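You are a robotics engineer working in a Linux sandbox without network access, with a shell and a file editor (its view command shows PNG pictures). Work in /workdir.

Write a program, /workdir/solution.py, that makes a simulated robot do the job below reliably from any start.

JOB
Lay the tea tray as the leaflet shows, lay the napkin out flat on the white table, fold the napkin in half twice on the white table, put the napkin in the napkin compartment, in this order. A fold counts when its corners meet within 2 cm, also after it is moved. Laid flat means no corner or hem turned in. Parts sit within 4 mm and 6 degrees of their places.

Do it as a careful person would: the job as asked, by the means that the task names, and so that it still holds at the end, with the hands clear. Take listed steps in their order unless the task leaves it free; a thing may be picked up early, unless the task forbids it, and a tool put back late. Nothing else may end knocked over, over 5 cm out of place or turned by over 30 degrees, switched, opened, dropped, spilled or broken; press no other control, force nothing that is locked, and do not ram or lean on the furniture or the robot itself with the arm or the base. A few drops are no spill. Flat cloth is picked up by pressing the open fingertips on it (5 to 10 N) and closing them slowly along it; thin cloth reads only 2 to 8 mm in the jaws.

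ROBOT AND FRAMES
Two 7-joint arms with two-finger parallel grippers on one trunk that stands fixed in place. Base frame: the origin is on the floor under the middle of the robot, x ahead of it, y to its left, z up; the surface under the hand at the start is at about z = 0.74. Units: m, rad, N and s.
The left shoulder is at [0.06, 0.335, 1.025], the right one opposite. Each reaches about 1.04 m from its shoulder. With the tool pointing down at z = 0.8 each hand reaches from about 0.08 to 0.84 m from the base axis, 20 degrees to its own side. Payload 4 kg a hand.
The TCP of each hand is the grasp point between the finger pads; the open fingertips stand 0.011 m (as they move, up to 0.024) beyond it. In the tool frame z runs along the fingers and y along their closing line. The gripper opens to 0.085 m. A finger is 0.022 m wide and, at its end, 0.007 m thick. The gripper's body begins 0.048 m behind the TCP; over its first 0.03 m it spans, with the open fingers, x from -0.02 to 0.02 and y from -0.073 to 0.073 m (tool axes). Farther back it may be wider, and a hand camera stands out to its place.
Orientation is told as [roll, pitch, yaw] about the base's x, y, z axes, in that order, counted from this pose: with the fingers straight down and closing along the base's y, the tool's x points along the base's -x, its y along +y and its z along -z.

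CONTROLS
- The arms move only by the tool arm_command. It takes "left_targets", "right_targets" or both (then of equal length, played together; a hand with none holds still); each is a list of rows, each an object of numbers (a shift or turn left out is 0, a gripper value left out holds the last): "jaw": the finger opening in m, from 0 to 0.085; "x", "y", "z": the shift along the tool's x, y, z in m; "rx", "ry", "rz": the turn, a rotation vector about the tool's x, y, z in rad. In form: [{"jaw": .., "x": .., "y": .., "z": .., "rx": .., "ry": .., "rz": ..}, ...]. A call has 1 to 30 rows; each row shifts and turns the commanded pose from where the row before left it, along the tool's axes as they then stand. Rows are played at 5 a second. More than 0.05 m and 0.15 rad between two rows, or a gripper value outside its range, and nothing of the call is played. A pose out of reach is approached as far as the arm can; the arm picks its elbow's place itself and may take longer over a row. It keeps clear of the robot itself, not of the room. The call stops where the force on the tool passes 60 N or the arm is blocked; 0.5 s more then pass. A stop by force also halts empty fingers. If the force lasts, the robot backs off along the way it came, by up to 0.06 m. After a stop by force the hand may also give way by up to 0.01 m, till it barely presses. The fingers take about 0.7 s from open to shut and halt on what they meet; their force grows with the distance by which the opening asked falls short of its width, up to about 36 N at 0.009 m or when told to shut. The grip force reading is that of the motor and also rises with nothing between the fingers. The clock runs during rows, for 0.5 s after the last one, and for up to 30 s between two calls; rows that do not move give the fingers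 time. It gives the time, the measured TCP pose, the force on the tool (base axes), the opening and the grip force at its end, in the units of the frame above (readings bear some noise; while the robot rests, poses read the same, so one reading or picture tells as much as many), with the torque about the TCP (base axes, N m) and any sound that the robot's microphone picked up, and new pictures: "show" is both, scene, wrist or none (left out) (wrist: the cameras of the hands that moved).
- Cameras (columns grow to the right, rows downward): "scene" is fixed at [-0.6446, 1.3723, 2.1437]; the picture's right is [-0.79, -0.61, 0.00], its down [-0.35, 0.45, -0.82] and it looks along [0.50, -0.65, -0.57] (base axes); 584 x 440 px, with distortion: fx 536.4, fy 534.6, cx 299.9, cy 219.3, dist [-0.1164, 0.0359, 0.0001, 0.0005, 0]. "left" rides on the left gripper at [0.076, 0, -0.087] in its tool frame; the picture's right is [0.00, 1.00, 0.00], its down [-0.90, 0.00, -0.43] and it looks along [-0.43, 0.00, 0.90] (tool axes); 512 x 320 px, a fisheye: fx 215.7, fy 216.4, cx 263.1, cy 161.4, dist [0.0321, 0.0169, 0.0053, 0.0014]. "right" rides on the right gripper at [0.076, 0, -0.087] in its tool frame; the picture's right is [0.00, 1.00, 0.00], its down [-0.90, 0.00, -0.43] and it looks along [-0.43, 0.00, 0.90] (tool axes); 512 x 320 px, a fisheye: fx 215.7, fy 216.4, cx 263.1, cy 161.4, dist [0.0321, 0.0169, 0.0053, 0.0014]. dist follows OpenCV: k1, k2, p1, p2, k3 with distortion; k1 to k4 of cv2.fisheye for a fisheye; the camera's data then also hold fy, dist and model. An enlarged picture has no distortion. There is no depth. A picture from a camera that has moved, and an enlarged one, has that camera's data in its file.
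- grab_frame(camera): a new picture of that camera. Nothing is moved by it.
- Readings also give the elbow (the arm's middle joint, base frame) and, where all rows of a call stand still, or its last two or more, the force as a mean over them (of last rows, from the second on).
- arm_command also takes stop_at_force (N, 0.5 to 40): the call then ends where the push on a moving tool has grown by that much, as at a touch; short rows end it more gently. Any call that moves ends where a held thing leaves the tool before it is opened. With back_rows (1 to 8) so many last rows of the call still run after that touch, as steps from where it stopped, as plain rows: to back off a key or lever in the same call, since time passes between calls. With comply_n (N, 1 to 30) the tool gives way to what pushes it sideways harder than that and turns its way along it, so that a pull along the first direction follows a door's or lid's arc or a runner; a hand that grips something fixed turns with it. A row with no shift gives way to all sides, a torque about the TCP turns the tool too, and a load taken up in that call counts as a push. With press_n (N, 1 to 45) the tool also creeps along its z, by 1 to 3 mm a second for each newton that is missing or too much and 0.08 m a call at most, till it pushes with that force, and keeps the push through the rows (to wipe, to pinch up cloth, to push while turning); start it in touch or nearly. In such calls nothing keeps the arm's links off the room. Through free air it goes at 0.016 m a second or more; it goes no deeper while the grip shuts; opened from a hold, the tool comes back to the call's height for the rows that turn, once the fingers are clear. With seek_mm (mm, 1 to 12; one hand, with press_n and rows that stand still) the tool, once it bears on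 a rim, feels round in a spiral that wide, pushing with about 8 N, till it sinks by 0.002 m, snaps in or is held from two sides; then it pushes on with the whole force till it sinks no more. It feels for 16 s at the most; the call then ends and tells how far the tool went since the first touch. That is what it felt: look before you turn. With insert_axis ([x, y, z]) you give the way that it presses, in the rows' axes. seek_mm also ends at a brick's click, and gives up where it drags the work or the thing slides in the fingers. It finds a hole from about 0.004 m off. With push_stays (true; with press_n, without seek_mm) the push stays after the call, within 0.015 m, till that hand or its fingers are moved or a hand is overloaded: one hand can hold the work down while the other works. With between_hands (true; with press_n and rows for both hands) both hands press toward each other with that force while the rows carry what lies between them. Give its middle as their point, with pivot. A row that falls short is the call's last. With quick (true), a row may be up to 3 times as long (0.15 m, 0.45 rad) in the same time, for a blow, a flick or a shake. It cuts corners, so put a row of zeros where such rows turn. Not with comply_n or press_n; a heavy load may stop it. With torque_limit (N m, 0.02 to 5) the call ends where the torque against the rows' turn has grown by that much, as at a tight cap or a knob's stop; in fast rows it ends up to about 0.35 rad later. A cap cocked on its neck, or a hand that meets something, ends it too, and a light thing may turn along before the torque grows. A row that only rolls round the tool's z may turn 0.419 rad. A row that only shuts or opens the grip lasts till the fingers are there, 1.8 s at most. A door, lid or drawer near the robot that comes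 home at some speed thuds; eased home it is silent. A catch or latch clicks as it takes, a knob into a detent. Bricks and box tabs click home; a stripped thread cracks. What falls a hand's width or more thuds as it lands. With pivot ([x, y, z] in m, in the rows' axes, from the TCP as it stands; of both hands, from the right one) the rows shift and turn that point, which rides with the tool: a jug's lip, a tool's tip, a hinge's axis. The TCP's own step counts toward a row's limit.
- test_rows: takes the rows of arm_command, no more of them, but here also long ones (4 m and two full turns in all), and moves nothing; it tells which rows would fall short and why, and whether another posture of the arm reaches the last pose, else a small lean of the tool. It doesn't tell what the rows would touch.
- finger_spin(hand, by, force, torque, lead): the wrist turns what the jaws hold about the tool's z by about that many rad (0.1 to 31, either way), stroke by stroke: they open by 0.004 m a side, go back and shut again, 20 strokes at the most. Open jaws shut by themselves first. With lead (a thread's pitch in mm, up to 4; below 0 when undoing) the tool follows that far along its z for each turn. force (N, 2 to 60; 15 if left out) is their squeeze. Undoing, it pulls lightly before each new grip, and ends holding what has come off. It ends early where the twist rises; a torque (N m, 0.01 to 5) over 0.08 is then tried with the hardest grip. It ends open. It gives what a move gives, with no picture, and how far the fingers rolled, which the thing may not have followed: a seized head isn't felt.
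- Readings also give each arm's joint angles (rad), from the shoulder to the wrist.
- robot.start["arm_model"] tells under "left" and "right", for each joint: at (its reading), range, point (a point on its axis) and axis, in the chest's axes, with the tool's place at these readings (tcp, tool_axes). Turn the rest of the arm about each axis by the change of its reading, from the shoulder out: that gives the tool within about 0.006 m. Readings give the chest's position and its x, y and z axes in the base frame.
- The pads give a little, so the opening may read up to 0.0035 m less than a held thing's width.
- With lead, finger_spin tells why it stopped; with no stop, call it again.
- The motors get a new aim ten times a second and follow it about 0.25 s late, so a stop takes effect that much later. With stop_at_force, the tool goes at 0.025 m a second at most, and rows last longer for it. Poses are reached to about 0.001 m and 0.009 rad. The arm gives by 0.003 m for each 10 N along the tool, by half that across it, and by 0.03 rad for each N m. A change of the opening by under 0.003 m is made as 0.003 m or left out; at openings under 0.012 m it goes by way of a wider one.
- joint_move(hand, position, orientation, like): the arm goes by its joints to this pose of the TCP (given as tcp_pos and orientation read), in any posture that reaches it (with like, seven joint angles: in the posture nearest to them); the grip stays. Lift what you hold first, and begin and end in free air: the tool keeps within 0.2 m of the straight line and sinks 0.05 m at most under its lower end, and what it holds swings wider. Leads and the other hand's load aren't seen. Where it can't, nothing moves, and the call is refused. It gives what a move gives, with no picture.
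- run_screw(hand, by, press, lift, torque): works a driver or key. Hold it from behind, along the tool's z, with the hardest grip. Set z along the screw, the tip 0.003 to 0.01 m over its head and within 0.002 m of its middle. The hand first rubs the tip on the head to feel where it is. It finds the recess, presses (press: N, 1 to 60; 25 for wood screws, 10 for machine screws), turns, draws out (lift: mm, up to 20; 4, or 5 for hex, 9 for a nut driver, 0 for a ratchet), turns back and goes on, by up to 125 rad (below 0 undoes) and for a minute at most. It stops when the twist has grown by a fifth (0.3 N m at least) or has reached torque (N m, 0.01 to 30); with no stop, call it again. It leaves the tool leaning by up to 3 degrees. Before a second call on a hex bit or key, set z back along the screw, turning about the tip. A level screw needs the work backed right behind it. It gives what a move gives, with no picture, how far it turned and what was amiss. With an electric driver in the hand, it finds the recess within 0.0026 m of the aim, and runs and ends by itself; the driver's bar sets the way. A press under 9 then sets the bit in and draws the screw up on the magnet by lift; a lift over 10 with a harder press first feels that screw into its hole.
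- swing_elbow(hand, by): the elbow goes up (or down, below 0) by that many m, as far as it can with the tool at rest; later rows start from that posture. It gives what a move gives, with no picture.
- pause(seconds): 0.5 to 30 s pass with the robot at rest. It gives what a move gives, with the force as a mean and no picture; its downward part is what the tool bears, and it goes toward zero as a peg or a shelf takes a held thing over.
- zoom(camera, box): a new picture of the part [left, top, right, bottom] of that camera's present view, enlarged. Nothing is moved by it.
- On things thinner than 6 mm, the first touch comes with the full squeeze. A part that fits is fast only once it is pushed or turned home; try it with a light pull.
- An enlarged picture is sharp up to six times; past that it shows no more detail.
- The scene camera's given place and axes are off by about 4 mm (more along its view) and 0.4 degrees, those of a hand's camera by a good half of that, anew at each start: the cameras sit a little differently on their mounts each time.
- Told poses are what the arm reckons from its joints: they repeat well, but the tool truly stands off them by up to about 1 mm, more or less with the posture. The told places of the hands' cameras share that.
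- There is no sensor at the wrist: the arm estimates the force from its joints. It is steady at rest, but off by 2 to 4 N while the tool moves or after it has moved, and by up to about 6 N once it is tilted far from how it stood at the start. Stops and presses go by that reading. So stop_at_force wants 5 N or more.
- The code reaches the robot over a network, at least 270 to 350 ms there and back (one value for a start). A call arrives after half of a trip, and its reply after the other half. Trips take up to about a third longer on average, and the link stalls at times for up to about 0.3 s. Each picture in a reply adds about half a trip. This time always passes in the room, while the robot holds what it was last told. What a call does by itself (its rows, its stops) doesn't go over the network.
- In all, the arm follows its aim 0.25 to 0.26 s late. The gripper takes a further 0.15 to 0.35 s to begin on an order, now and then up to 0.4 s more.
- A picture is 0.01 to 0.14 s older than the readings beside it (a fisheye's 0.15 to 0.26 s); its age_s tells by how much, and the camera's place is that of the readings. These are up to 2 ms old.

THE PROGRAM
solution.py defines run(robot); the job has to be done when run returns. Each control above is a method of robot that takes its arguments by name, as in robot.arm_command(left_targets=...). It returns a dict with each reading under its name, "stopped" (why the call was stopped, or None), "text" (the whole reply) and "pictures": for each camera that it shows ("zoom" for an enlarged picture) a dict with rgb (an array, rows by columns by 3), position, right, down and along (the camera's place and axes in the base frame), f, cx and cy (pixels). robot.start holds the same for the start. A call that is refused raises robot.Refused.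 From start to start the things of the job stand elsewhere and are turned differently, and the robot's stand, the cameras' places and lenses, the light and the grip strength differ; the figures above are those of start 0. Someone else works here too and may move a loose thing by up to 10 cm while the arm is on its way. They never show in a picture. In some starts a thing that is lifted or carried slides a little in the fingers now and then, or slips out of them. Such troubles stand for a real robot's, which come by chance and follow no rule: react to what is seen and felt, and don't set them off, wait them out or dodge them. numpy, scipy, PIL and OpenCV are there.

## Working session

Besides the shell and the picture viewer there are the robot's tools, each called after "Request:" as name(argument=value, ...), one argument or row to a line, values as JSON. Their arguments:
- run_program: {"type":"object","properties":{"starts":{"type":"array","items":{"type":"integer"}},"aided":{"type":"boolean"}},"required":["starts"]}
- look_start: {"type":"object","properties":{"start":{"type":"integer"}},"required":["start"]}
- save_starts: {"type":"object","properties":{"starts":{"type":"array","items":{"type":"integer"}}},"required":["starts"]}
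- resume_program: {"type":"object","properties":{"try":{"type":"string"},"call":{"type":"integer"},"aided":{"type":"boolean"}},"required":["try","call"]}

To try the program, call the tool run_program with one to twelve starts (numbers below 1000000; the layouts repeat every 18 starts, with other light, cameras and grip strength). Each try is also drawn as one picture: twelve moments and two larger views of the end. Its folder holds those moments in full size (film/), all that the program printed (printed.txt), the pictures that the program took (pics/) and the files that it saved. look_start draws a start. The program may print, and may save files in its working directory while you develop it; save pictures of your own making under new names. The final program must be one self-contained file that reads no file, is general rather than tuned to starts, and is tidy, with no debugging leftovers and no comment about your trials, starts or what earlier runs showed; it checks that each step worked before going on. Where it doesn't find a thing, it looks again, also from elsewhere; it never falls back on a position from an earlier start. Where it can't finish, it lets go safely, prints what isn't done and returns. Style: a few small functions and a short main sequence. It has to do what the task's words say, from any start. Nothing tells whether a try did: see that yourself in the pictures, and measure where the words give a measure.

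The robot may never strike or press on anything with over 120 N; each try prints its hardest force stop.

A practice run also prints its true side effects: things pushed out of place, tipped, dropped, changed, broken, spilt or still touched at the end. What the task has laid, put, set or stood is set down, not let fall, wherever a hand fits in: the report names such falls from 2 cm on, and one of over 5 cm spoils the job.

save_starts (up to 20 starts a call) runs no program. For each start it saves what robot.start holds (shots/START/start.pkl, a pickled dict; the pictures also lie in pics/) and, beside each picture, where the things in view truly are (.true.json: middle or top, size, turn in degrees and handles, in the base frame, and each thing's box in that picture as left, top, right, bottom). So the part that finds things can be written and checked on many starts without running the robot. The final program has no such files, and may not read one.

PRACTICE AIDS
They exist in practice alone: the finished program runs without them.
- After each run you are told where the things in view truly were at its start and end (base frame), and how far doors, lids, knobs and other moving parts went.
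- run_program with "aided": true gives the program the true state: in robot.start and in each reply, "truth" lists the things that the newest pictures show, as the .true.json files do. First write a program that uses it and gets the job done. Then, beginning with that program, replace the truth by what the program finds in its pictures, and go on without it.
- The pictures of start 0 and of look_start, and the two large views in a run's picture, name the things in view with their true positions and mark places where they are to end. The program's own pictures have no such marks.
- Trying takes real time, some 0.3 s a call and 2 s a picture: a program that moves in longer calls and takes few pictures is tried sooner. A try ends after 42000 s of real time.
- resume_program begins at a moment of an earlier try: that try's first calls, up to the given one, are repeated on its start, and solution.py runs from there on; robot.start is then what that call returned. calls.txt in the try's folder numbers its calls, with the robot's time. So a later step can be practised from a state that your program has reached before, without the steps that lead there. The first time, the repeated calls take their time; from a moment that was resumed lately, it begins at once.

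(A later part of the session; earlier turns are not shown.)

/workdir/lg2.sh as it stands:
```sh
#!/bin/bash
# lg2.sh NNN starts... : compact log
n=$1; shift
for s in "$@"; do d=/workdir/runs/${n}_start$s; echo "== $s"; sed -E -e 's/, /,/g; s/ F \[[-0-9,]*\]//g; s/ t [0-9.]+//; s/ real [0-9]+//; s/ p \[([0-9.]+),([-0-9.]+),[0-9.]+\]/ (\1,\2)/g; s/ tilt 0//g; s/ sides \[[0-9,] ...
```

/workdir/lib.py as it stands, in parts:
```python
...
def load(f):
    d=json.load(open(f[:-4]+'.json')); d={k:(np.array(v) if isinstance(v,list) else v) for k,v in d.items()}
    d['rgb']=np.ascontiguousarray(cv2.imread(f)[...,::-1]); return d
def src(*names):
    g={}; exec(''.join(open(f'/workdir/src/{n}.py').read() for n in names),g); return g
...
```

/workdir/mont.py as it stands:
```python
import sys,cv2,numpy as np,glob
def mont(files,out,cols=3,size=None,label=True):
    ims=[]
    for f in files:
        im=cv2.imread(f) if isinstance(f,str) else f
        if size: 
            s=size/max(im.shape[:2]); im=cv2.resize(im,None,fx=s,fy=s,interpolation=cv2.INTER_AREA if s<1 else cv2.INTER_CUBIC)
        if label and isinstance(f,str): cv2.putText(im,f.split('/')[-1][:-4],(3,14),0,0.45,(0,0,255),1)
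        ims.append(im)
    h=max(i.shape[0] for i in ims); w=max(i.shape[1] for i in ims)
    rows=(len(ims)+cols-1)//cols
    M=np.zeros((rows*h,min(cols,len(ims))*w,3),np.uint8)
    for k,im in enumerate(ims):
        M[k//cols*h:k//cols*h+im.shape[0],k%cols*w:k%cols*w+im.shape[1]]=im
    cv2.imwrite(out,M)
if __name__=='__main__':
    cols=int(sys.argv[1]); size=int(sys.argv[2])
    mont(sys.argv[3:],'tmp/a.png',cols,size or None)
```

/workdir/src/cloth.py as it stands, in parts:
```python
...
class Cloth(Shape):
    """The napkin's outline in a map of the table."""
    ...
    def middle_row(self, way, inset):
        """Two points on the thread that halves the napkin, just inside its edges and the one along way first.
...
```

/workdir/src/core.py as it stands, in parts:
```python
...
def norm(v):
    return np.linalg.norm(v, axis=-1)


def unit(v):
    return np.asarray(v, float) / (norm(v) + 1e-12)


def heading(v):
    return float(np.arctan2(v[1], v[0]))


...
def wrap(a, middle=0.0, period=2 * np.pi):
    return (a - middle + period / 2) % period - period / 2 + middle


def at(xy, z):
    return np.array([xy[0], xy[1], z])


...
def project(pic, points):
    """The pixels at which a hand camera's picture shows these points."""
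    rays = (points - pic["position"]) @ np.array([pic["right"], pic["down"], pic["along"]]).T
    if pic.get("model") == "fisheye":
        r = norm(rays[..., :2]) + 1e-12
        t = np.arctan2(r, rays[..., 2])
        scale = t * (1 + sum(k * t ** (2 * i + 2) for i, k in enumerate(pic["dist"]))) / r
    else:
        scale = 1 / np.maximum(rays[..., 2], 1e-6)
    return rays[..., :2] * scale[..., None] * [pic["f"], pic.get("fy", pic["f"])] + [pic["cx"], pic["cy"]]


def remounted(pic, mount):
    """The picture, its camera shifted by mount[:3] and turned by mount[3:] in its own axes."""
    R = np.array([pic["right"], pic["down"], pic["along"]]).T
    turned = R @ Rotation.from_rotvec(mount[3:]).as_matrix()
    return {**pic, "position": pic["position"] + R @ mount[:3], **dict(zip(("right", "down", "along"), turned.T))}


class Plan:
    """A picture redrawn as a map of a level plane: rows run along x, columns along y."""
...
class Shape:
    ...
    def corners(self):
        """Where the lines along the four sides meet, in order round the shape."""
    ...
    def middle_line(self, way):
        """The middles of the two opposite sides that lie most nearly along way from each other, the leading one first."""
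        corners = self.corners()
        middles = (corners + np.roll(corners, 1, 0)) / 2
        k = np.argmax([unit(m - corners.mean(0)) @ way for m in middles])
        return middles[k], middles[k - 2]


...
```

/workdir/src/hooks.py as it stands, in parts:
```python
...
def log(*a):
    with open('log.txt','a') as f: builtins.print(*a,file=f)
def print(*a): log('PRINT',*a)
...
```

```bash
cd /workdir && ./lg2.sh 052 8 9 10 11
```

```text
== 8
{'press': 12,'pin': 0}
V0 area 0.19 misfit [33,19] hems [104,94,54,165] z [1,1,8,1] top 80
DO untangle
V1 area 0.19 misfit [35,20] hems [104,94,54,165] z [1,1,8,1] top 80
  pinched | l jaw 2.8 (0.512,0.118) yaw 140
V2 area 0.43 misfit [23,21] hems [164,206,118,213] z [1,22,12,1] top 63
V3 area 0.55 misfit [29,21] hems [169,206,119,200] z [1,23,1,1] top 45
  pinched | l jaw 2.0 (0.473,0.374) yaw 210
V4 area 0.32 misfit [27,17] hems [109,104,239,230] z [7,1,16,14] top 25
V5 area 0.35 misfit [33,16] hems [109,104,242,234] z [7,1,8,14] top 26
  pinched | l jaw 2.0 (0.466,0.362) yaw 131
V6 area 0.29 misfit [21,14] hems [168,68,264,178] z [9,3,12,1] top 37
  pinched | r jaw 2.0 (0.518,0.078) yaw -93
V7 area 0.42 misfit [69,52] hems [259,188,178,175] z [20,6,1,7] top 28
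  pinched | l jaw 2.0 (0.5,0.142) yaw 198
V8 area 0.78 misfit [15,10] hems [225,193,270,233] z [1,1,1,3] top 28
DO lay_by [1.0,0.1]
  pinched | l jaw 2.0 (0.507,0.21) yaw 98 | r jaw 2.0 (0.54,-0.019) yaw -82
V9 area 0.90 misfit [6,13] hems [261,260,260,258] z [1,1,1,14] top 14
DO lay_by [-1.0,0.0]
  pinched | l jaw 2.0 (0.604,0.181) yaw 90 | r jaw 2.0 (0.605,-0.053) yaw -90
V10 area 0.96 misfit [8,6] hems [272,267,270,259] z [1,1,1,6] top 13
DO lay_by [0.1,1.0]
  pinched | l jaw 2.0 (0.686,-0.022) yaw 175 tilt 4 | r jaw 2.0 (0.456,-0.004) yaw -184
V11 area 0.99 misfit [5,4] hems [271,274,273,267] z [1,1,1,12] top 12
FLAT
V12 area 0.99 misfit [6,4] hems [271,274,273,267] z [1,1,1,12] top 12
V14 area 0.98 misfit [5,4] hems [271,274,273,267] z [1,1,1,12] top 12
V15 area 0.99 misfit [5,4] hems [271,274,273,267] z [1,1,1,12] top 12
DO fold_once
  pinched | l jaw 2.0 (0.569,0.201) yaw 89 | r jaw 2.0 (0.567,-0.041) yaw -91
V16 area 0.51 misfit [12,7] over 3 142 PAIRS [[11,7,0],[-9,-16,12]] top 15
DO fold_twice
  pinched | l jaw 10.8 (0.529,0.086) yaw 181 tilt 12 | r jaw 9.9 (0.422,0.084) yaw 0 tilt 16
   pinched ABCD [3,0,1,2] x [-22,-17,-12,-18] y [98,119,-100,-106] z [-12,-24,-25,-24] spread 225
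   hung ABCD [3,0,1,2] x [-22,-12,-10,-17] y [25,17,-9,-9] z [-101,-124,-109,-113] spread 37
   laid ABCD [3,0,1,2] x [-26,-23,-8,-19] y [104,125,111,108] z [7,-6,-8,-7] spread 25
   free ABCD [3,0,1,2] x [-17,-13,1,-10] y [129,149,135,133] z [-74,-86,-89,-88] spread 24
V17 area 0.28 misfit [13,11] over 12 12 SPREAD 24 x [-7,-3,0,11] y [-8,13,-4,-2] z [16,4,2,1] top 18
DO iron
V18 area 0.29 misfit [15,11] over 15 13 SPREAD 24 x [-9,-3,0,11] y [-6,12,-5,-2] z [14,5,2,1] top 18
DO nudge
V19 area 0.29 misfit [15,11] over 15 12 SPREAD 28 x [-9,-3,0,11] y [-7,12,-3,-1] z [19,6,2,1] top 19
DO nudge
V20 area 0.29 misfit [14,12] over 14 12 SPREAD 27 x [-8,-4,11,2] y [-7,12,-1,-3] z [19,5,1,1] top 19
DO nudge
V21 area 0.29 misfit [14,12] over 14 12 SPREAD 27 x [-8,-4,11,2] y [-7,12,-1,-3] z [19,4,1,1] top 19
DO nudge
V22 area 0.29 misfit [14,12] over 14 12 SPREAD 27 x [-8,-4,11,2] y [-7,12,-1,-3] z [19,5,1,1] top 19
PRINT the corners of the folded napkin do not meet
DO stow
   held ABCD [3,0,1,2] x [-77,-71,-58,-68] y [108,130,122,119] z [11,-3,-7,-6] spread 30
  holds | r jaw 2.8 (0.482,0.078) yaw -179 tilt 46
   held ABCD [3,0,1,2] x [-80,-73,-60,-70] y [106,129,125,124] z [8,-5,-8,-7] spread 32
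  holds | r jaw 2.8 (0.496,-0.299) yaw -180 tilt 40
   laid ABCD [3,0,1,2] x [-80,-73,-60,-70] y [106,129,125,124] z [8,-5,-8,-7] spread 32
   free ABCD [3,0,1,2] x [-80,-73,-60,-70] y [126,148,144,143] z [-75,-89,-91,-90] spread 31
V23 area 0.28 misfit [12,10] over 14 10 SPREAD 31 x [-9,-2,1,11] y [-14,8,3,4] z [23,9,8,7] top 28
DO iron
V24 area 0.28 misfit [9,6] over 12 9 SPREAD 27 x [-9,-3,1,11] y [-9,6,0,2] z [22,10,8,7] top 26
DO nudge
  STOPPED stopped in row 14 (right hand): the force on the tool passed its limit at 60 N (the readings are from after th
SETBACK stopped in row 14 (right hand): the force on the tool passed its limit at 60 N (the readings are from after the stop)
end | l jaw 85.3 (0.42,0.58) yaw 180 | r jaw 6.0 (0.405,-0.165) yaw -91
== 9
{'press': 12,'pin': 1}
V0 area 0.26 misfit [22,23] hems [75,87,126,170] z [1,1,1,1] top 67
DO untangle
V1 area 0.26 misfit [22,24] hems [75,87,126,170] z [1,1,1,1] top 67
  pinched | l jaw 2.4 (0.48,0.14) yaw 152
V2 area 0.39 misfit [37,39] hems [115,184,179,262] z [1,2,27,1] top 31
V3 area 0.39 misfit [37,39] hems [115,184,179,262] z [1,2,27,1] top 30
  pinched | r jaw 2.0 (0.498,0.156) yaw -92
V4 area 0.49 misfit [22,14] hems [263,254,254,268] z [18,5,1,3] top 24
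  pinched | l jaw 1.7 (0.587,0.229) yaw 183
V5 area 0.94 misfit [6,9] hems [269,256,271,276] z [2,5,2,1] top 14
DO lay_by [-0.1,1.0]
  STOPPED stopped in row 1 (right hand): the held thing left the tool
  pinched | l jaw 2.0 (0.712,0.096) yaw 184 | r jaw 0.0 (0.479,0.081) yaw -176
PRINT Spreading the napkin: the right hand has no proper hold of the napkin
  REACH right row 2 (row 2: the arm would meet the other arm; short by 0.039 m and 0.0 rad) [0.421,0.983,-0.759,1.248,0.677,1.155,-1.138]
V6 area 0.93 misfit [5,4] hems [267,252,270,264] z [1,7,7,1] top 15
DO lay_by [-0.1,1.0]
  pinched | l jaw 2.0 (0.711,0.089) yaw 185 | r jaw 2.0 (0.479,0.074) yaw -175
V7 area 0.84 misfit [11,14] hems [262,192,271,239] z [1,6,7,1] top 25
DO lay_by [1.0,-0.1]
  pinched | l jaw 2.0 (0.488,0.318) yaw 267 | r jaw 2.0 (0.473,0.079) yaw -94
V8 area 0.96 misfit [8,7] hems [273,268,278,255] z [1,3,1,1] top 10
DO turn_out
V9 area 0.97 misfit [5,5] hems [273,266,277,264] z [1,3,1,1] top 9
FLAT
V10 area 0.96 misfit [5,5] hems [273,266,277,264] z [1,3,1,1] top 9
V11 area 0.97 misfit [5,4] hems [273,266,277,264] z [1,3,1,1] top 9
V12 area 0.96 misfit [6,5] hems [273,266,277,264] z [1,3,1,1] top 9
V13 area 0.98 misfit [5,4] hems [273,266,277,264] z [1,3,1,1] top 9
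DO fold_once
  pinched | l jaw 2.0 (0.571,0.305) yaw 89 tilt 1 | r jaw 2.0 (0.566,0.064) yaw -91
V14 area 0.51 misfit [5,6] over 2 143 PAIRS [[-17,-2,1],[-12,-6,2]] top 17
DO fold_twice
  pinched | l jaw 2.4 (0.576,0.186) yaw 182 tilt 12 | r jaw 9.5 (0.468,0.184) yaw 2 tilt 16
   pinched ABCD [1,0,3,2] x [-13,14,8,-10] y [107,122,-113,-115] z [-20,-18,-18,-20] spread 238
   hung ABCD [1,0,3,2] x [-10,46,41,-14] y [2,30,-19,-11] z [-111,-137,-133,-122] spread 74
   laid ABCD [1,0,3,2] x [-11,48,49,-13] y [113,148,131,83] z [-3,0,-9,-4] spread 89
   free ABCD [1,0,3,2] x [-2,54,56,-5] y [139,175,157,109] z [-88,-79,-88,-88] spread 89
V15 area 0.30 misfit [20,19] hems [20,67,30,78] z [10,1,1,1] top 33
DO iron
  STOPPED stopped in row 2 (right hand): the held thing left the tool
V16 area 0.30 misfit [16,16] hems [18,69,31,80] z [8,1,1,1] top 33
PRINT the corners of the folded napkin do not meet
DO stow
  REACH left  row 9 (row 9: the arm would meet the other arm; short by 0.018 m and 0.07 rad) [0.393,0.548,0.449,1.731,-0.291,0.93,-1.044]
SETBACK the left hand did not get to its place
end | l jaw 30.3 (0.514,0.286) yaw 250 | r jaw 85.3 (0.462,0.193) yaw -180 tilt 10
== 10
{'press': 16,'pin': 0}
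V0 area 0.22 misfit [15,17] hems [83,94,174,130] z [1,19,1,1] top 69
DO untangle
V1 area 0.21 misfit [15,17] hems [83,94,174,130] z [1,19,1,1] top 69
  pinched | l jaw 2.9 (0.513,0.285) yaw 258
V2 area 0.28 misfit [27,9] hems [204,118,132,167] z [1,33,1,3] top 42
V3 area 0.34 misfit [36,15] hems [204,125,147,167] z [1,20,1,2] top 41
  pinched | l jaw 2.4 (0.461,0.458) yaw 149 tilt 1
V4 area 0.47 misfit [34,18] hems [159,170,206,125] z [14,23,1,3] top 32
V5 area 0.54 misfit [10,15] hems [156,189,222,125] z [14,13,1,3] top 33
  pinched | l jaw 5.1 (0.463,0.46) yaw 283
V6 area 0.48 misfit [33,21] hems [175,162,222,118] z [10,22,1,3] top 47
  pinched | r jaw 1.6 (0.475,0.171) yaw -77
V7 area 0.44 misfit [11,14] hems [251,231,248,250] z [2,26,1,20] top 27
  pinched | l jaw 3.2 (0.479,0.214) yaw 184
V8 area 0.41 misfit [22,20] hems [237,227,241,237] z [18,26,9,20] top 27
  pinched | l jaw 2.4 (0.446,0.194) yaw 184
V9 area 0.36 misfit [9,23] hems [246,246,253,244] z [23,9,3,4] top 39
DO untangle
V10 area 0.36 misfit [128,53] hems [246,246,253,244] z [23,9,3,4] top 39
  pinched | l jaw 2.4 (0.504,0.265) yaw 174
V11 area 0.41 misfit [46,31] hems [209,146,243,149] z [1,16,6,2] top 35
V12 area 0.47 misfit [25,20] hems [210,153,250,150] z [1,1,6,2] top 28
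  pinched | l jaw 2.4 (0.462,0.456) yaw 261
V13 area 0.43 misfit [51,35] hems [195,160,249,125] z [2,21,1,3] top 38
  pinched | r jaw 1.9 (0.416,0.162) yaw -99
V15 area 0.43 misfit [22,11] hems [242,243,249,238] z [1,3,1,24] top 26
  pinched | l jaw 2.4 (0.474,0.218) yaw 180
V16 area 0.43 misfit [14,15] hems [256,254,263,249] z [11,11,8,4] top 26
DO lay_by [0.0,-1.0]
  pinched | l jaw 2.4 (0.669,0.273) yaw 181 tilt 8 | r jaw 0.8 (0.445,0.269) yaw -179 tilt 4
PRINT Spreading the napkin: the right hand has no proper hold of the napkin
V17 area 0.41 misfit [16,19] hems [240,248,252,237] z [4,13,5,4] top 26
DO untangle
V18 area 0.41 misfit [10,15] hems [240,248,252,237] z [4,13,5,4] top 26
  pinched | l jaw 2.9 (0.476,0.282) yaw 195
V19 area 0.29 misfit [37,19] hems [85,236,228,92] z [12,20,8,1] top 36
V20 area 0.34 misfit [38,26] hems [85,248,241,91] z [12,6,8,1] top 36
  pinched | l jaw 10.4 (0.467,0.459) yaw 278
V21 area 0.32 misfit [39,21] hems [95,243,237,100] z [9,12,6,13] top 34
V22 area 0.36 misfit [40,25] hems [95,247,240,100] z [9,1,5,13] top 32
  STOPPED stopped in row 8 (left hand): the held thing left the tool
  pinched | l jaw 26.9 (0.461,0.449) yaw 259
V23 area 0.36 misfit [74,48] hems [95,248,241,100] z [9,1,5,13] top 32
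  pinched | l jaw 3.2 (0.466,0.436) yaw 274
V24 area 0.30 misfit [26,17] hems [106,230,232,105] z [9,24,10,12] top 41
  pinched | r jaw 1.6 (0.521,0.195) yaw -70
V25 area 0.32 misfit [12,20] hems [235,139,203,188] z [6,7,2,1] top 37
  pinched | l jaw 2.9 (0.394,0.189) yaw 180 tilt 24
V26 area 0.32 misfit [10,14] hems [203,141,195,186] z [7,16,-4,1] top 33
  pinched | l jaw 4.0 (0.378,0.166) yaw 179 tilt 36
V27 area 0.31 misfit [21,14] hems [203,122,187,168] z [7,17,-5,6] top 35
  pinched | l jaw 3.2 (0.37,0.164) yaw 175 tilt 40
PRINT Spreading the napkin: the left hand could not take a corner
V28 area 0.29 misfit [7,13] hems [193,100,177,152] z [5,15,-9,1] top 42
DO untangle
V29 area 0.29 misfit [7,12] hems [193,100,177,152] z [5,15,-9,1] top 42
  pinched | l jaw 8.0 (0.372,0.296) yaw 247
V30 area 0.25 misfit [29,29] hems [82,236,241,71] z [3,19,2,1] top 49
V31 area 0.28 misfit [58,33] hems [82,239,244,70] z [3,3,1,1] top 48
  pinched | l jaw 9.1 (0.454,0.433) yaw 261
V32 area 0.42 misfit [38,23] hems [177,138,235,74] z [8,18,1,1] top 33
V33 area 0.48 misfit [21,18] hems [177,146,240,74] z [6,3,1,1] top 32
  pinched | l jaw 2.9 (0.464,0.461) yaw 254
V34 area 0.42 misfit [35,21] hems [135,157,203,90] z [3,15,7,1] top 36
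  pinched | r jaw 1.6 (0.461,0.19) yaw -71
V35 area 0.42 misfit [20,16] hems [195,236,255,224] z [13,3,7,21] top 30
  pinched | l jaw 1.9 (0.481,0.196) yaw 187
V36 area 0.44 misfit [32,16] hems [207,243,264,223] z [14,1,9,19] top 29
DO lay_by [0.1,-1.0]
  pinched | l jaw 1.9 (0.678,0.269) yaw 186 tilt 12 | r jaw 1.9 (0.45,0.245) yaw -174
V37 area 0.46 misfit [18,27] hems [222,241,263,246] z [5,1,2,19] top 35
DO lay_by [-0.2,-1.0]
  pinched | l jaw 1.9 (0.567,0.246) yaw 171 | r jaw 2.4 (0.342,0.283) yaw -189
V38 area 0.40 misfit [550,82] hems [234,193,183,259] z [1,1,1,6] top 27
DO untangle
V39 area 0.40 misfit [619,84] hems [234,193,183,259] z [1,1,1,6] top 27
  pinched | l jaw 2.4 (0.351,0.268) yaw 94
V40 area 0.22 misfit [17,15] hems [215,68,77,231] z [18,1,1,24] top 33
V41 area 0.26 misfit [23,15] hems [222,68,77,237] z [18,1,1,12] top 30
  pinched | l jaw 2.9 (0.459,0.44) yaw 255
V42 area 0.20 misfit [14,12] hems [212,53,47,229] z [29,26,1,19] top 45
V43 area 0.25 misfit [28,18] hems [223,52,48,237] z [29,26,1,11] top 36
  pinched | l jaw 2.9 (0.466,0.236) yaw 215
V44 area 0.31 misfit [16,9] hems [172,159,54,250] z [1,49,0,15] top 52
  pinched | r jaw 2.4 (0.539,0.232) yaw -69 tilt 12
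V45 area 0.38 misfit [19,13] hems [209,203,75,238] z [8,20,18,24] top 43
  pinched | l jaw 1.9 (0.456,0.196) yaw 193
V46 area 0.64 misfit [9,27] hems [191,264,159,240] z [8,3,11,16] top 26
DO lay_by [-0.0,-1.0]
  pinched | l jaw 1.9 (0.672,0.248) yaw 177 tilt 8 | r jaw 2.4 (0.446,0.259) yaw -183
SETBACK the napkin would not lie flat
end | l jaw 36.0 (0.356,0.296) yaw 270 | r jaw 35.5 (0.356,0.065) yaw -90
== 11
{'press': 16,'pin': 0}
V0 area 0.24 misfit [31,29] hems [117,80,49,144] z [1,3,4,29] top 61
DO untangle
V1 area 0.24 misfit [32,30] hems [117,80,49,144] z [1,3,4,29] top 61
  pinched | l jaw 2.4 (0.472,0.047) yaw 85
V2 area 0.40 misfit [33,19] hems [211,145,221,187] z [1,1,14,1] top 36
  pinched | r jaw 2.0 (0.506,0.042) yaw -72
V4 area 0.48 misfit [25,22] hems [226,262,265,224] z [28,1,13,1] top 30
  pinched | l jaw 1.5 (0.491,0.119) yaw 181
V5 area 0.85 misfit [13,12] hems [262,235,197,270] z [14,1,4,1] top 23
DO lay_by [0.1,1.0]
  pinched | l jaw 2.0 (0.664,-0.02) yaw -4 | r jaw 2.0 (0.434,-0.002) yaw -184
V6 area 0.94 misfit [11,14] hems [258,259,274,274] z [11,2,4,1] top 21
DO lay_by [-0.1,1.0]
  pinched | l jaw 2.0 (0.657,-0.017) yaw 184 tilt 4 | r jaw 2.0 (0.42,-0.032) yaw -176 tilt 1
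V7 area 1.00 misfit [5,3] hems [272,273,274,274] z [5,1,1,1] top 7
FLAT
V8 area 1.00 misfit [4,2] hems [272,273,274,274] z [5,1,1,1] top 7
V10 area 0.99 misfit [4,3] hems [272,273,274,274] z [5,1,1,1] top 7
V11 area 1.00 misfit [4,2] hems [272,273,274,274] z [5,1,1,1] top 7
DO fold_once
  pinched | l jaw 2.0 (0.529,0.209) yaw 89 | r jaw 2.0 (0.526,-0.03) yaw -91
V12 area 0.51 misfit [6,4] over 1 140 PAIRS [[-11,5,0],[-8,4,4]] top 15
DO fold_twice
  pinched | l jaw 9.9 (0.516,0.081) yaw 178 tilt 12 | r jaw 2.9 (0.408,0.084) yaw -1 tilt 16
   pinched ABCD [0,3,2,1] x [-27,-21,-14,-19] y [106,105,-107,-102] z [-18,-20,-22,-23] spread 213
   hung ABCD [0,3,2,1] x [-30,-20,0,-8] y [19,16,-5,3] z [-108,-115,-124,-111] spread 42
   laid ABCD [0,3,2,1] x [-28,-20,1,-1] y [111,116,120,109] z [-2,-3,-7,-7] spread 31
   free ABCD [0,3,2,1] x [-20,-13,9,7] y [137,142,145,135] z [-82,-84,-88,-88] spread 31
V13 area 0.28 misfit [14,12] over 14 10 SPREAD 31 x [-16,-9,11,13] y [-3,2,-5,5] z [7,5,1,1] top 21
DO iron
V14 area 0.28 misfit [14,11] over 15 10 SPREAD 31 x [-16,-8,12,14] y [-2,3,-5,5] z [5,4,1,1] top 21
DO nudge
V15 area 0.27 misfit [11,9] over 9 9 SPREAD 24 x [-12,-7,7,10] y [-2,2,-5,5] z [8,5,1,1] top 17
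DO nudge
V16 area 0.27 misfit [11,8] over 9 9 SPREAD 23 x [-11,-7,7,10] y [-2,2,-5,5] z [8,5,1,1] top 17
DO nudge
V17 area 0.27 misfit [11,9] over 10 9 SPREAD 23 x [-12,-6,9,10] y [-1,2,-5,4] z [8,3,1,1] top 17
DO nudge
V18 area 0.27 misfit [11,9] over 8 9 SPREAD 21 x [-11,-6,7,9] y [-1,2,-5,4] z [7,3,1,1] top 17
DO stow
   held ABCD [0,3,2,1] x [-66,-62,-46,-48] y [128,131,135,126] z [0,-3,-6,-6] spread 22
  holds | r jaw 2.9 (0.463,0.072) yaw -184 tilt 46
   held ABCD [0,3,2,1] x [-74,-71,-57,-60] y [122,126,133,131] z [1,-2,-5,-6] spread 21
  holds | r jaw 3.3 (0.444,-0.299) yaw -180 tilt 40
   laid ABCD [0,3,2,1] x [-74,-71,-57,-60] y [122,126,133,131] z [1,-2,-5,-6] spread 21
   free ABCD [0,3,2,1] x [-73,-70,-56,-59] y [141,145,152,150] z [-82,-86,-89,-90] spread 21
V19 area 0.27 misfit [10,6] over 12 8 SPREAD 21 x [-8,-5,9,6] y [-6,-2,5,3] z [15,11,8,7] top 22
DO iron
V20 area 0.27 misfit [11,7] over 11 7 SPREAD 18 x [-7,-6,5,8] y [-3,-2,2,4] z [15,11,7,7] top 20
DO nudge
V21 area 0.27 misfit [10,6] over 9 7 SPREAD 17 x [-6,-5,3,8] y [-2,-3,1,4] z [14,10,7,7] top 21
DONE
end | l jaw 85.1 (0.421,0.58) yaw 180 | r jaw 85.1 (0.385,-0.229) yaw -180 tilt 10
```

```bash
cd /workdir && ls runs/052_start0 | tr '\n' ' '; echo; for s in 0 1 2 3 4 5 6 7 8 9 10 11; do echo $s $(stat -c %y runs/052_start$s/log.txt | cut -c12-19) $(grep '^end' runs/052_start$s/log.txt | cut -c1-28); done; nproc; python3 mont.py 4 380 runs/052_start0/v18.png runs/052_start5/v24.png runs/052_start6/v26.png runs/052_start8/v17.png runs/052_start11/v13.png runs/052_start9/v15.png runs/052_start1/v17.png runs/052_start11/v21.png
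```

```text
calls.txt film film.png log.txt p18_free.png p18_hung.png p18_laid.png p18_pinched.png pics printed.txt solution.py v00.png v01.png v02.png v03.png v04.png v05.png v06.png v07.png v08.png v09.png v10.png v11.png v12.png v13.png v14.png v15.png v16.png v17.png v18.png v19.png v20.png v21.png v22.png v23.png 
0 09:19:33 end t 500.6 real 2391 | l ja
1 09:15:24 end t 405.6 real 2166 | l ja
2 09:34:39 end t 595.9 real 3295 | l ja
3 09:14:20 end t 475.0 real 2076 | l ja
4 09:06:09 end t 310.9 real 1585 | l ja
5 09:27:32 end t 558.3 real 2894 | l ja
6 09:39:58 end t 692.2 real 3614 | l ja
7 09:17:57 end t 492.0 real 2320 | l ja
8 09:20:00 end t 513.4 real 2442 | l ja
9 09:09:14 end t 369.6 real 1770 | l ja
10 10:18:18 end t 1035.2 real 5939 | l j
11 09:10:56 end t 399.4 real 1898 | l ja
2
```

View /workdir/tmp/a.png

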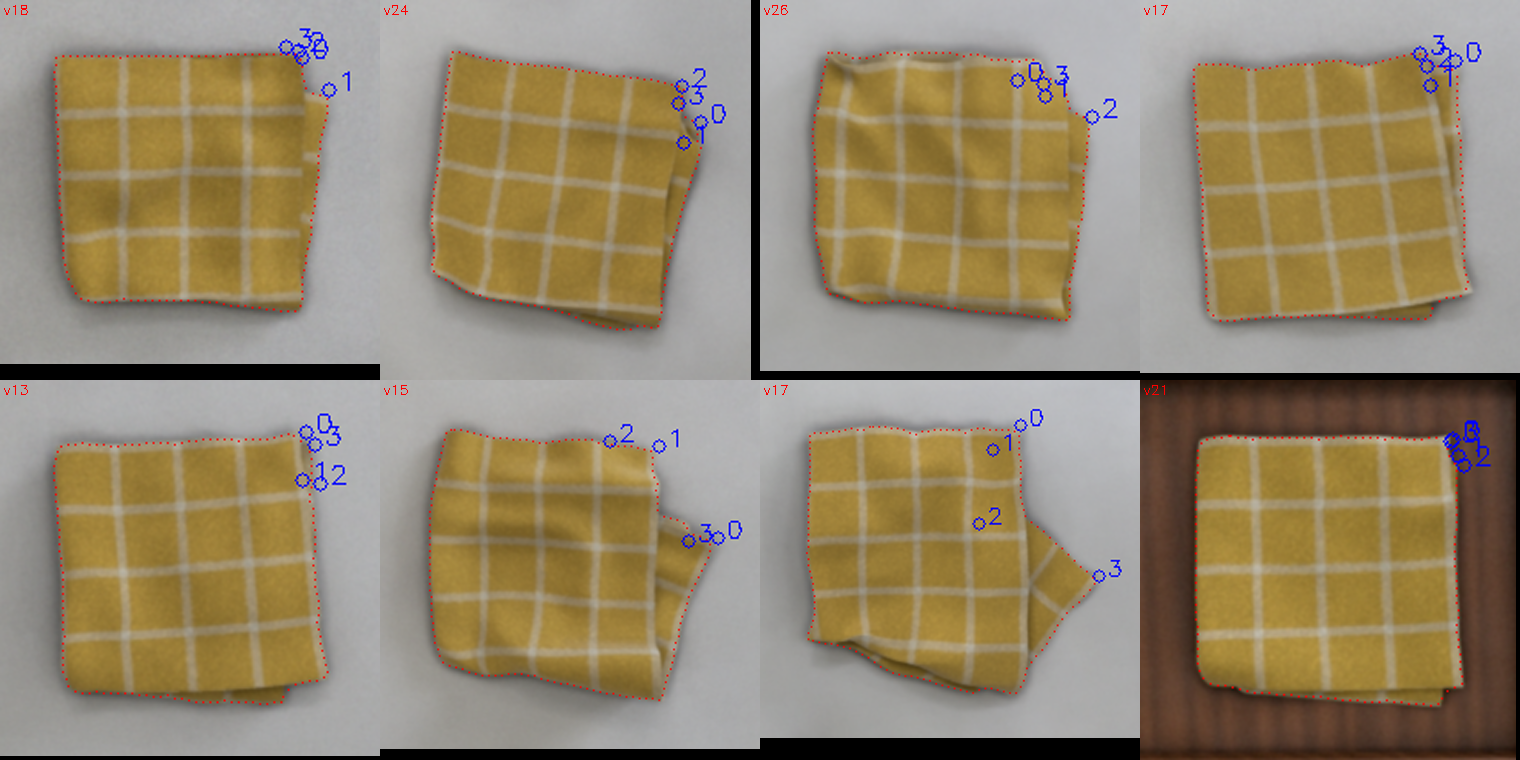

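```bash
cd /workdir && python3 - <<'E'
import cv2,glob,numpy as np
rows=[]
for s in (0,9,8,11,6):
    r=[]
    for tag in ('pinched','hung','laid'):
        f=sorted(glob.glob(f'runs/052_start{s}/p*_{tag}.png'))[0]
        im=cv2.imread(f)[60:300,90:430]; im=cv2.resize(im,None,fx=1.3,fy=1.3); cv2.putText(im,f'{s} {tag}',(5,15),0,.5,(0,0,255)); r.append(im)
    rows.append(np.hstack(r))
cv2.imwrite('tmp/a.png',np.vstack(rows[:4]))
E
```

```text
(no output)
```

View /workdir/tmp/a.png

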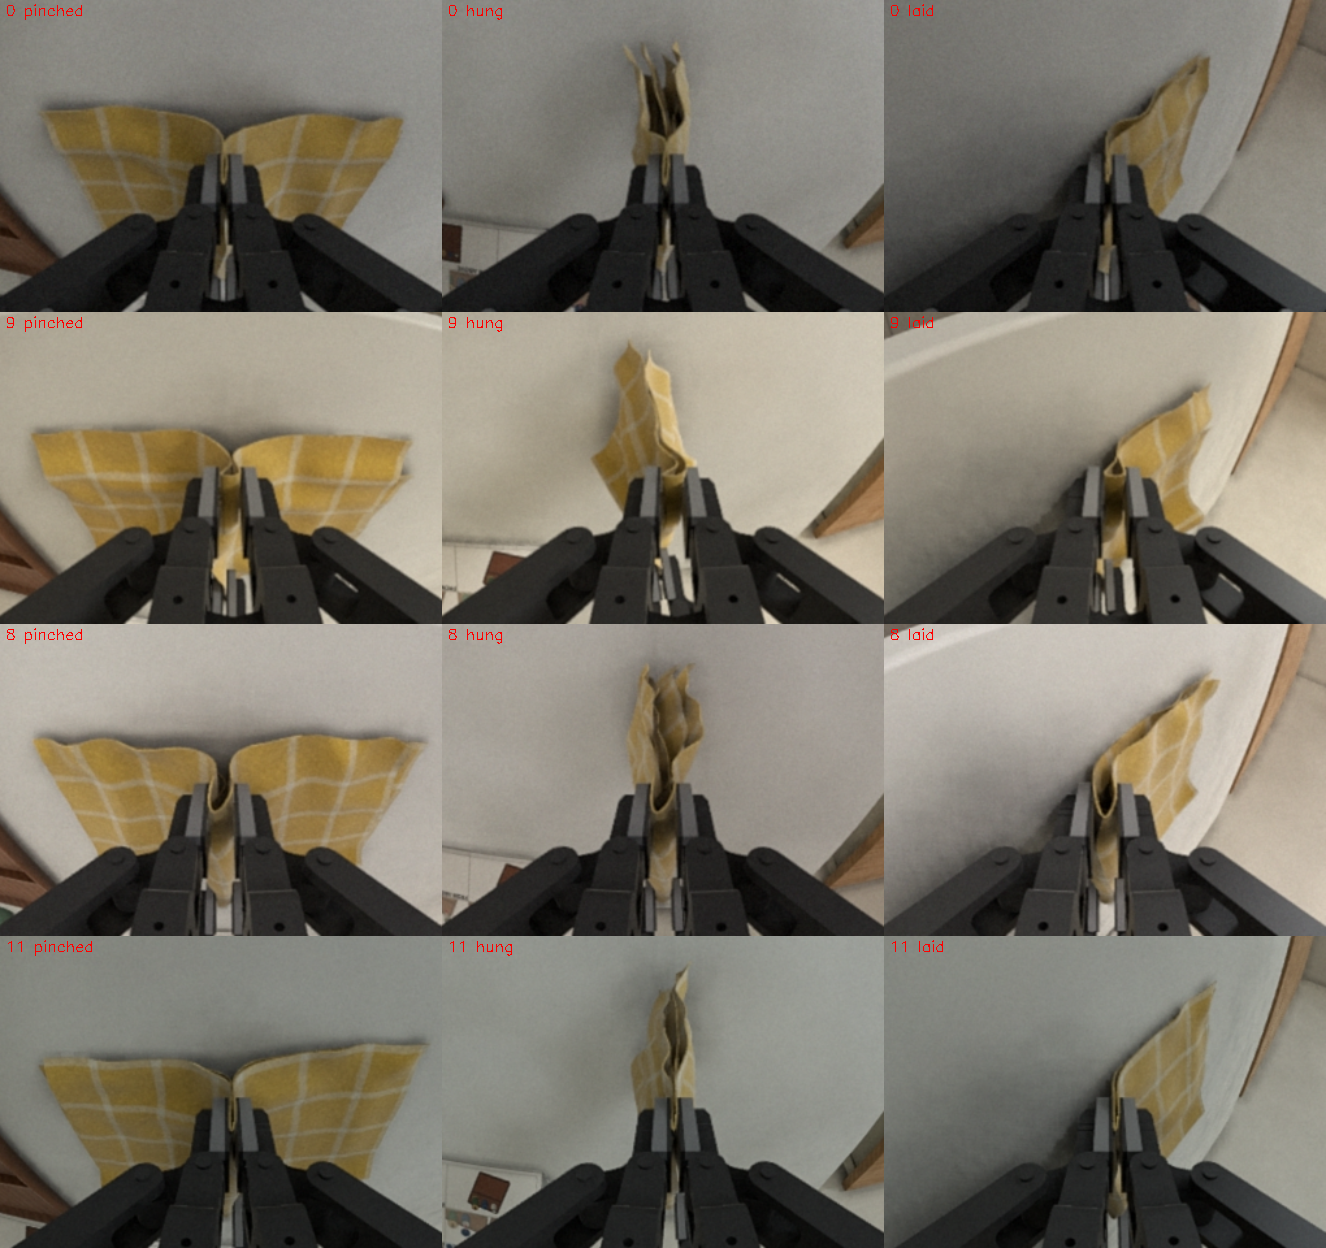

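```bash
cd /workdir && ls runs/052_start1/pics | tail -22 | tr '\n' ' '; echo; tail -32 runs/052_start1/calls.txt | cut -c1-150; sed -n 1,40p lib.py
```

```text
122_zoom.json 122_zoom.png 124_zoom.json 124_zoom.png 127_zoom.json 127_zoom.png 130_zoom.json 130_zoom.png 140_zoom.json 140_zoom.png 145_right.json 145_right.png 147_right.json 147_right.png 149_right.json 149_right.png 152_right.json 152_right.png 157_zoom.json 157_zoom.png 162_zoom.json 162_zoom.png 
98 305.6 s arm_command
99 309.1 s arm_command
100 309.4 s zoom
101 314.7 s arm_command
102 326.0 s arm_command
103 327.2 s arm_command
104 330.0 s arm_command
105 332.9 s arm_command
106 334.7 s arm_command
107 338.3 s arm_command
108 341.0 s arm_command
109 341.3 s zoom
110 348.0 s arm_command
111 354.4 s arm_command
112 355.6 s arm_command
113 355.9 s grab_frame
114 359.8 s arm_command
115 360.2 s grab_frame
116 365.4 s arm_command
117 365.7 s grab_frame
118 367.7 s arm_command
119 368.0 s grab_frame
120 374.4 s arm_command
121 387.9 s joint_move
122 391.8 s arm_command
123 392.1 s zoom
124 394.9 s arm_command
125 399.2 s arm_command
126 400.4 s arm_command
127 402.2 s arm_command
128 402.5 s zoom
129 405.6 s arm_command
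import json,glob,cv2,numpy as np,sys
def load(f):
    d=json.load(open(f[:-4]+'.json')); d={k:(np.array(v) if isinstance(v,list) else v) for k,v in d.items()}
    d['rgb']=np.ascontiguousarray(cv2.imread(f)[...,::-1]); return d
def src(*names):
    g={}; exec(''.join(open(f'/workdir/src/{n}.py').read() for n in names),g); return g
def truth(s):
    T={}
    for c in ('scene','left','right'):
        for t in json.load(open(f'/workdir/shots/{s}/pics/000_{c}.true.json'))['things']: T[t['name']]=t
    return T
```

```bash
cd /workdir && python3 mont.py 4 390 runs/052_start0/v17.png runs/052_start1/v16.png runs/052_start4/v14.png runs/052_start5/v23.png runs/052_start6/v25.png runs/052_start8/v16.png runs/052_start9/v14.png runs/052_start11/v12.png
```

```text
(no output)
```

View /workdir/tmp/a.png

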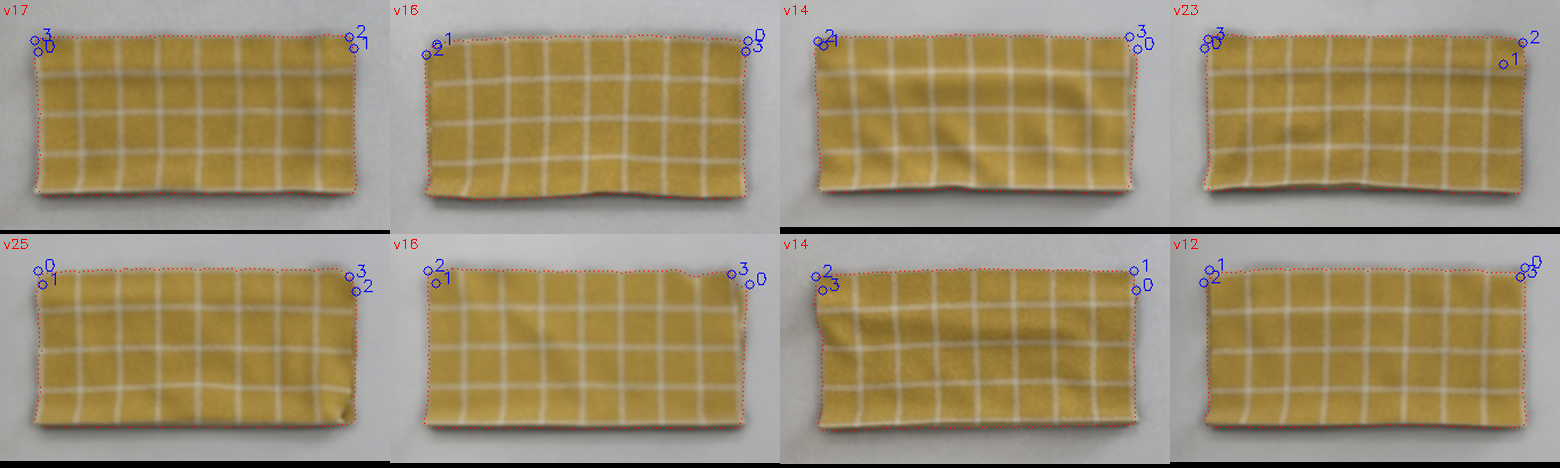

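```bash
cd /workdir && cat > tmp/an1.py <<'E'
import sys; sys.path.insert(0,'/workdir')
from lib import *
import re
g=src('core','tray','cloth'); globals().update(g)
for s in (0,1,4,5,6,8,9,11):
    L=open(f'runs/052_start{s}/log.txt').read().split('\n')
    zs=sorted(glob.glob(f'runs/052_start{s}/pics/*_zoom.png'))
    i=L.index('FLAT'); n0=int(L[i+1].split()[1])
    pics=[load(zs[n0+k]) for k in range(5)]
    c0=Cloth(Plan(pics[3],np.array([0.5,0.15]),0.4,0.742)).centre; centre=at(c0,0.742)
    seen=[]
    for p in pics[:3]:
        c=Cloth(Plan(p,centre,0.2,0.742)).corners(); seen.append(c[np.argsort([wrap(heading(q-centre[:2])) for q in c])])
    px=lambda pic,c: project(pic,np.c_[c.reshape(4,2),np.full(4,0.742)]).ravel()
    err=lambda v: np.concatenate([150*v[:6]]+[px(remounted(p,v[:6]),v[6:])-px(p,c) for p,c in zip(pics,seen)])
    m=least_squares(err,np.r_[np.zeros(6),seen[1].ravel()],loss='soft_l1').x[:6]
    pic=remounted(pics[4],m)
    st=Cloth(Plan(pic,np.array([0.5,0.15]),0.33,0.742))
    e=st.middle_row(X,0.018); ml=st.middle_line(X)
    l=[x for x in L[i:] if x.startswith('  pinched t')][1]
    P=[np.array(eval(q)) for q in re.findall(r' p (\[[^]]*\])',l)]; J=re.findall(r'jaw ([0-9.]+)',l)
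    out=[]
    for xy in e:
        ys=xy[1]+np.arange(-145,146)*0.001
        cells=np.round((np.array([[ [xy[0]+dx,y] for y in ys] for dx in np.arange(-8,9)*0.001])-st.plan.xy[0,0])/0.001).astype(int)
        prof=np.convolve(np.median(st.whiteness[cells[...,0],cells[...,1]],0),np.hanning(7),'same')
        pk=[k-145 for k in range(20,271) if prof[k]==prof[k-12:k+13].max()]
        ins=st.inside[abs(st.inside[:,0]-xy[0])<0.002][:,1]-xy[1]
        out.append(f'peaks {pk} edges {1000*ins.min():.0f} {1000*ins.max():.0f}')
    print(s,J,'aim',[round(q[1]*1000,1) for q in e],'got',[q[1]*1000 for q in P],'cam',np.round(pic['position'][:2]-st.centre,2)); print('   ',out[0]);print('   ',out[1])
E
python3 tmp/an1.py
```

```text
0 ['2.9', '2.9'] aim [np.float64(185.9), np.float64(184.5)] got [np.float64(186.0), np.float64(184.0)] cam [0.05 0.05]
    peaks [-100, -66, -33, 2, 37, 72, 106] edges -139 140
    peaks [-103, -68, -33, 2, 37, 72, 107] edges -140 140
1 ['8.4', '9.6'] aim [np.float64(127.9), np.float64(129.4)] got [np.float64(127.0), np.float64(130.0)] cam [0.05 0.05]
    peaks [-98, -67, -33, 2, 36, 70, 105] edges -133 140
    peaks [-100, -66, -33, 3, 37, 72, 105] edges -137 140
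4 ['28.9', '27.6'] aim [np.float64(135.3), np.float64(133.2)] got [np.float64(132.0), np.float64(136.0)] cam [0.09 0.05]
    peaks [-104, -71, -36, -2, 32, 66, 100] edges -137 137
    peaks [-108, -73, -38, -2, 32, 67, 102] edges -140 143
5 ['2.9', '2.3'] aim [np.float64(182.9), np.float64(185.0)] got [np.float64(180.0), np.float64(185.0)] cam [0.06 0.05]
    peaks [-99, -66, -32, 2, 37, 71, 106] edges -137 139
    peaks [-102, -67, -32, 2, 37, 73, 108] edges -139 139
6 ['2.9', '2.3'] aim [np.float64(186.4), np.float64(186.6)] got [np.float64(185.0), np.float64(186.0)] cam [0.09 0.05]
    peaks [-101, -67, -32, 3, 39, 73, 107, 124] edges -138 141
    peaks [-103, -68, -33, 2, 37, 72, 106] edges -138 140
8 ['10.8', '9.9'] aim [np.float64(86.3), np.float64(85.2)] got [np.float64(86.0), np.float64(84.0)] cam [0.09 0.05]
    peaks [-106, -72, -37, -2, 33, 67, 101] edges -139 139
    peaks [-107, -72, -37, -2, 33, 67, 100] edges -137 143
9 ['2.4', '9.5'] aim [np.float64(187.2), np.float64(184.0)] got [np.float64(186.0), np.float64(184.0)] cam [0.04 0.05]
    peaks [-105, -71, -37, -2, 32, 66, 100] edges -139 136
    peaks [-106, -72, -37, -2, 32, 67, 102] edges -141 138
11 ['9.9', '2.9'] aim [np.float64(81.9), np.float64(84.5)] got [np.float64(81.0), np.float64(84.0)] cam [0.05 0.05]
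    peaks [-100, -67, -33, 2, 36, 71, 106] edges -134 142
    peaks [-102, -67, -32, 3, 37, 72, 106] edges -138 140
```

```bash
cd /workdir
cp -r src src_ctx6; cat src/f6.py src/g2.py; cat > tmp/an2.py <<'E'
import sys; sys.path.insert(0,'/workdir')
from lib import *
g=src('core','tray','cloth'); globals().update(g)
for s in (0,1,4,5,6,8,9,11):
    L=open(f'runs/052_start{s}/log.txt').read().split('\n')
    zs=sorted(glob.glob(f'runs/052_start{s}/pics/*_zoom.png'))
    i=L.index('FLAT'); n0=int(L[i+1].split()[1])
    for k in (3,4):
        st=Cloth(Plan(load(zs[n0+k]),np.array([0.5,0.15]),0.33,0.742))
        res=[]
        for way in (X,Y):
          ends=st.middle_line(way); along=unit(ends[0]-ends[1]); out=[]
          for sgn in (1,-1):
            o=st.outline[(sgn*(st.outline-st.centre)@along>0.4*norm(ends[0]-ends[1]))&(abs((st.outline-st.centre)@[-along[1],along[0]])<0.05)]
            w=[]
            for d in (0.001,0.002,0.003,0.004,0.008):
                c=np.round((o-sgn*d*along-st.plan.xy[0,0])/0.001).astype(int); w.append(int(100*np.median(st.whiteness[c[:,0],c[:,1]])))
            out.append(w)
          res.append(out)
        print(s,k,'X',res[0],'Y',res[1])
E
python3 tmp/an2.py
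```

```text
def iron(nap,hand,xy,way,z,press,wide=0.08,stay=1.0):
    rig=nap.rig
    g=nap.touch({hand:Spot(xy,heading(way),slide=wide/2*way,leeway=0)},z)[hand]
    s=float(axes(g)[:2,1]@way)
    rig.play({hand:[STILL]*5},press_n=press); ys(rig,'down',hand)
    rig.play({hand:[{**STILL,'jaw':float(j),'y':s*stay*wide/20} for j in np.linspace(0,wide,11)[1:]]+[STILL]*2},press_n=press); ys(rig,'ironed',hand)
    nap.lift_off([hand]); ys(rig,'left',hand)
def run(robot):
    rig=Rig(robot); nap=Napkin(rig,np.array([0.605,-0.13]))
    sq=nap.see('right',nap.tray-0.06*X,0.12,0.75)
    cs=sq.corners(); c=cs[np.argmax(cs@[-1,-1])]; k=cs[np.argmax(cs@[-1,1])]; way=unit(k-c)
    for start,press in ((0.04,4),(0.014,4),(0.04,8)):
        log(start,press)
        iron(nap,'right',c+start*way+0.013*X,way,0.746+0.012,press)
        sq=nap.see('right',nap.tray-0.06*X,0.12,0.75)
        cs=sq.corners(); c=cs[np.argmax(cs@[-1,-1])]
def run(robot):
    rig=Rig(robot); rig.mount['left']=np.array([0.3,0.6,-1.9,-2.1,0.2,0])*1e-3
    nap=Napkin(rig,np.array([0.605,-0.13]))
    try:
        for inward in (Y,X):
            cloth=nap.find()
            hem=max(cloth.hems(),key=lambda h:h[1].inward@inward-0.1*h[0])[1]
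            nap.lay_by(hem)
        cloth=nap.spread()
        strip=nap.fold_once(cloth)
        nap.stow(nap.fold_twice(strip))
        log('DONE')
    except Setback as e:
        log('SETBACK',e)
0 3 X [[75, 69, 64, 57, 37], [68, 58, 49, 42, 37]] Y [[67, 54, 45, 40, 35], [75, 70, 64, 57, 37]]
0 4 X [[75, 72, 71, 68, 44], [67, 56, 48, 41, 36]] Y [[66, 55, 46, 40, 36], [76, 72, 68, 62, 40]]
1 3 X [[61, 46, 39, 36, 36], [75, 69, 63, 56, 38]] Y [[73, 68, 61, 53, 37], [63, 51, 43, 38, 36]]
1 4 X [[67, 59, 53, 47, 38], [74, 69, 63, 56, 38]] Y [[74, 69, 63, 57, 37], [66, 52, 44, 41, 38]]
4 3 X [[74, 70, 65, 58, 37], [68, 57, 47, 42, 37]] Y [[75, 69, 63, 56, 38], [66, 54, 44, 40, 37]]
4 4 X [[73, 71, 71, 70, 49], [69, 58, 49, 43, 37]] Y [[75, 72, 70, 68, 62], [68, 58, 49, 42, 37]]
5 3 X [[75, 71, 66, 61, 38], [66, 54, 45, 41, 38]] Y [[65, 53, 44, 39, 37], [74, 68, 62, 56, 38]]
5 4 X [[70, 64, 63, 66, 55], [67, 55, 45, 40, 37]] Y [[65, 54, 45, 40, 37], [75, 72, 69, 66, 41]]
6 3 X [[64, 50, 41, 36, 34], [74, 68, 62, 55, 36]] Y [[66, 52, 43, 38, 35], [73, 68, 63, 55, 36]]
6 4 X [[71, 66, 63, 60, 39], [74, 68, 62, 54, 38]] Y [[64, 51, 44, 42, 37], [76, 72, 66, 60, 39]]
8 3 X [[73, 69, 64, 57, 37], [67, 57, 48, 43, 37]] Y [[74, 68, 62, 56, 37], [66, 54, 46, 41, 38]]
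8 4 X [[72, 71, 71, 71, 51], [70, 60, 51, 45, 38]] Y [[75, 71, 69, 67, 58], [66, 56, 48, 43, 38]]
9 3 X [[72, 68, 63, 55, 36], [61, 47, 41, 39, 37]] Y [[74, 69, 63, 54, 37], [62, 49, 41, 38, 36]]
9 4 X [[70, 62, 55, 56, 62], [60, 48, 42, 38, 36]] Y [[74, 70, 65, 58, 37], [68, 57, 48, 41, 36]]
11 3 X [[60, 46, 39, 37, 36], [74, 68, 62, 56, 38]] Y [[74, 69, 63, 55, 37], [63, 51, 43, 40, 37]]
11 4 X [[69, 62, 55, 49, 39], [74, 68, 63, 55, 38]] Y [[73, 67, 60, 53, 37], [64, 53, 46, 43, 37]]
```

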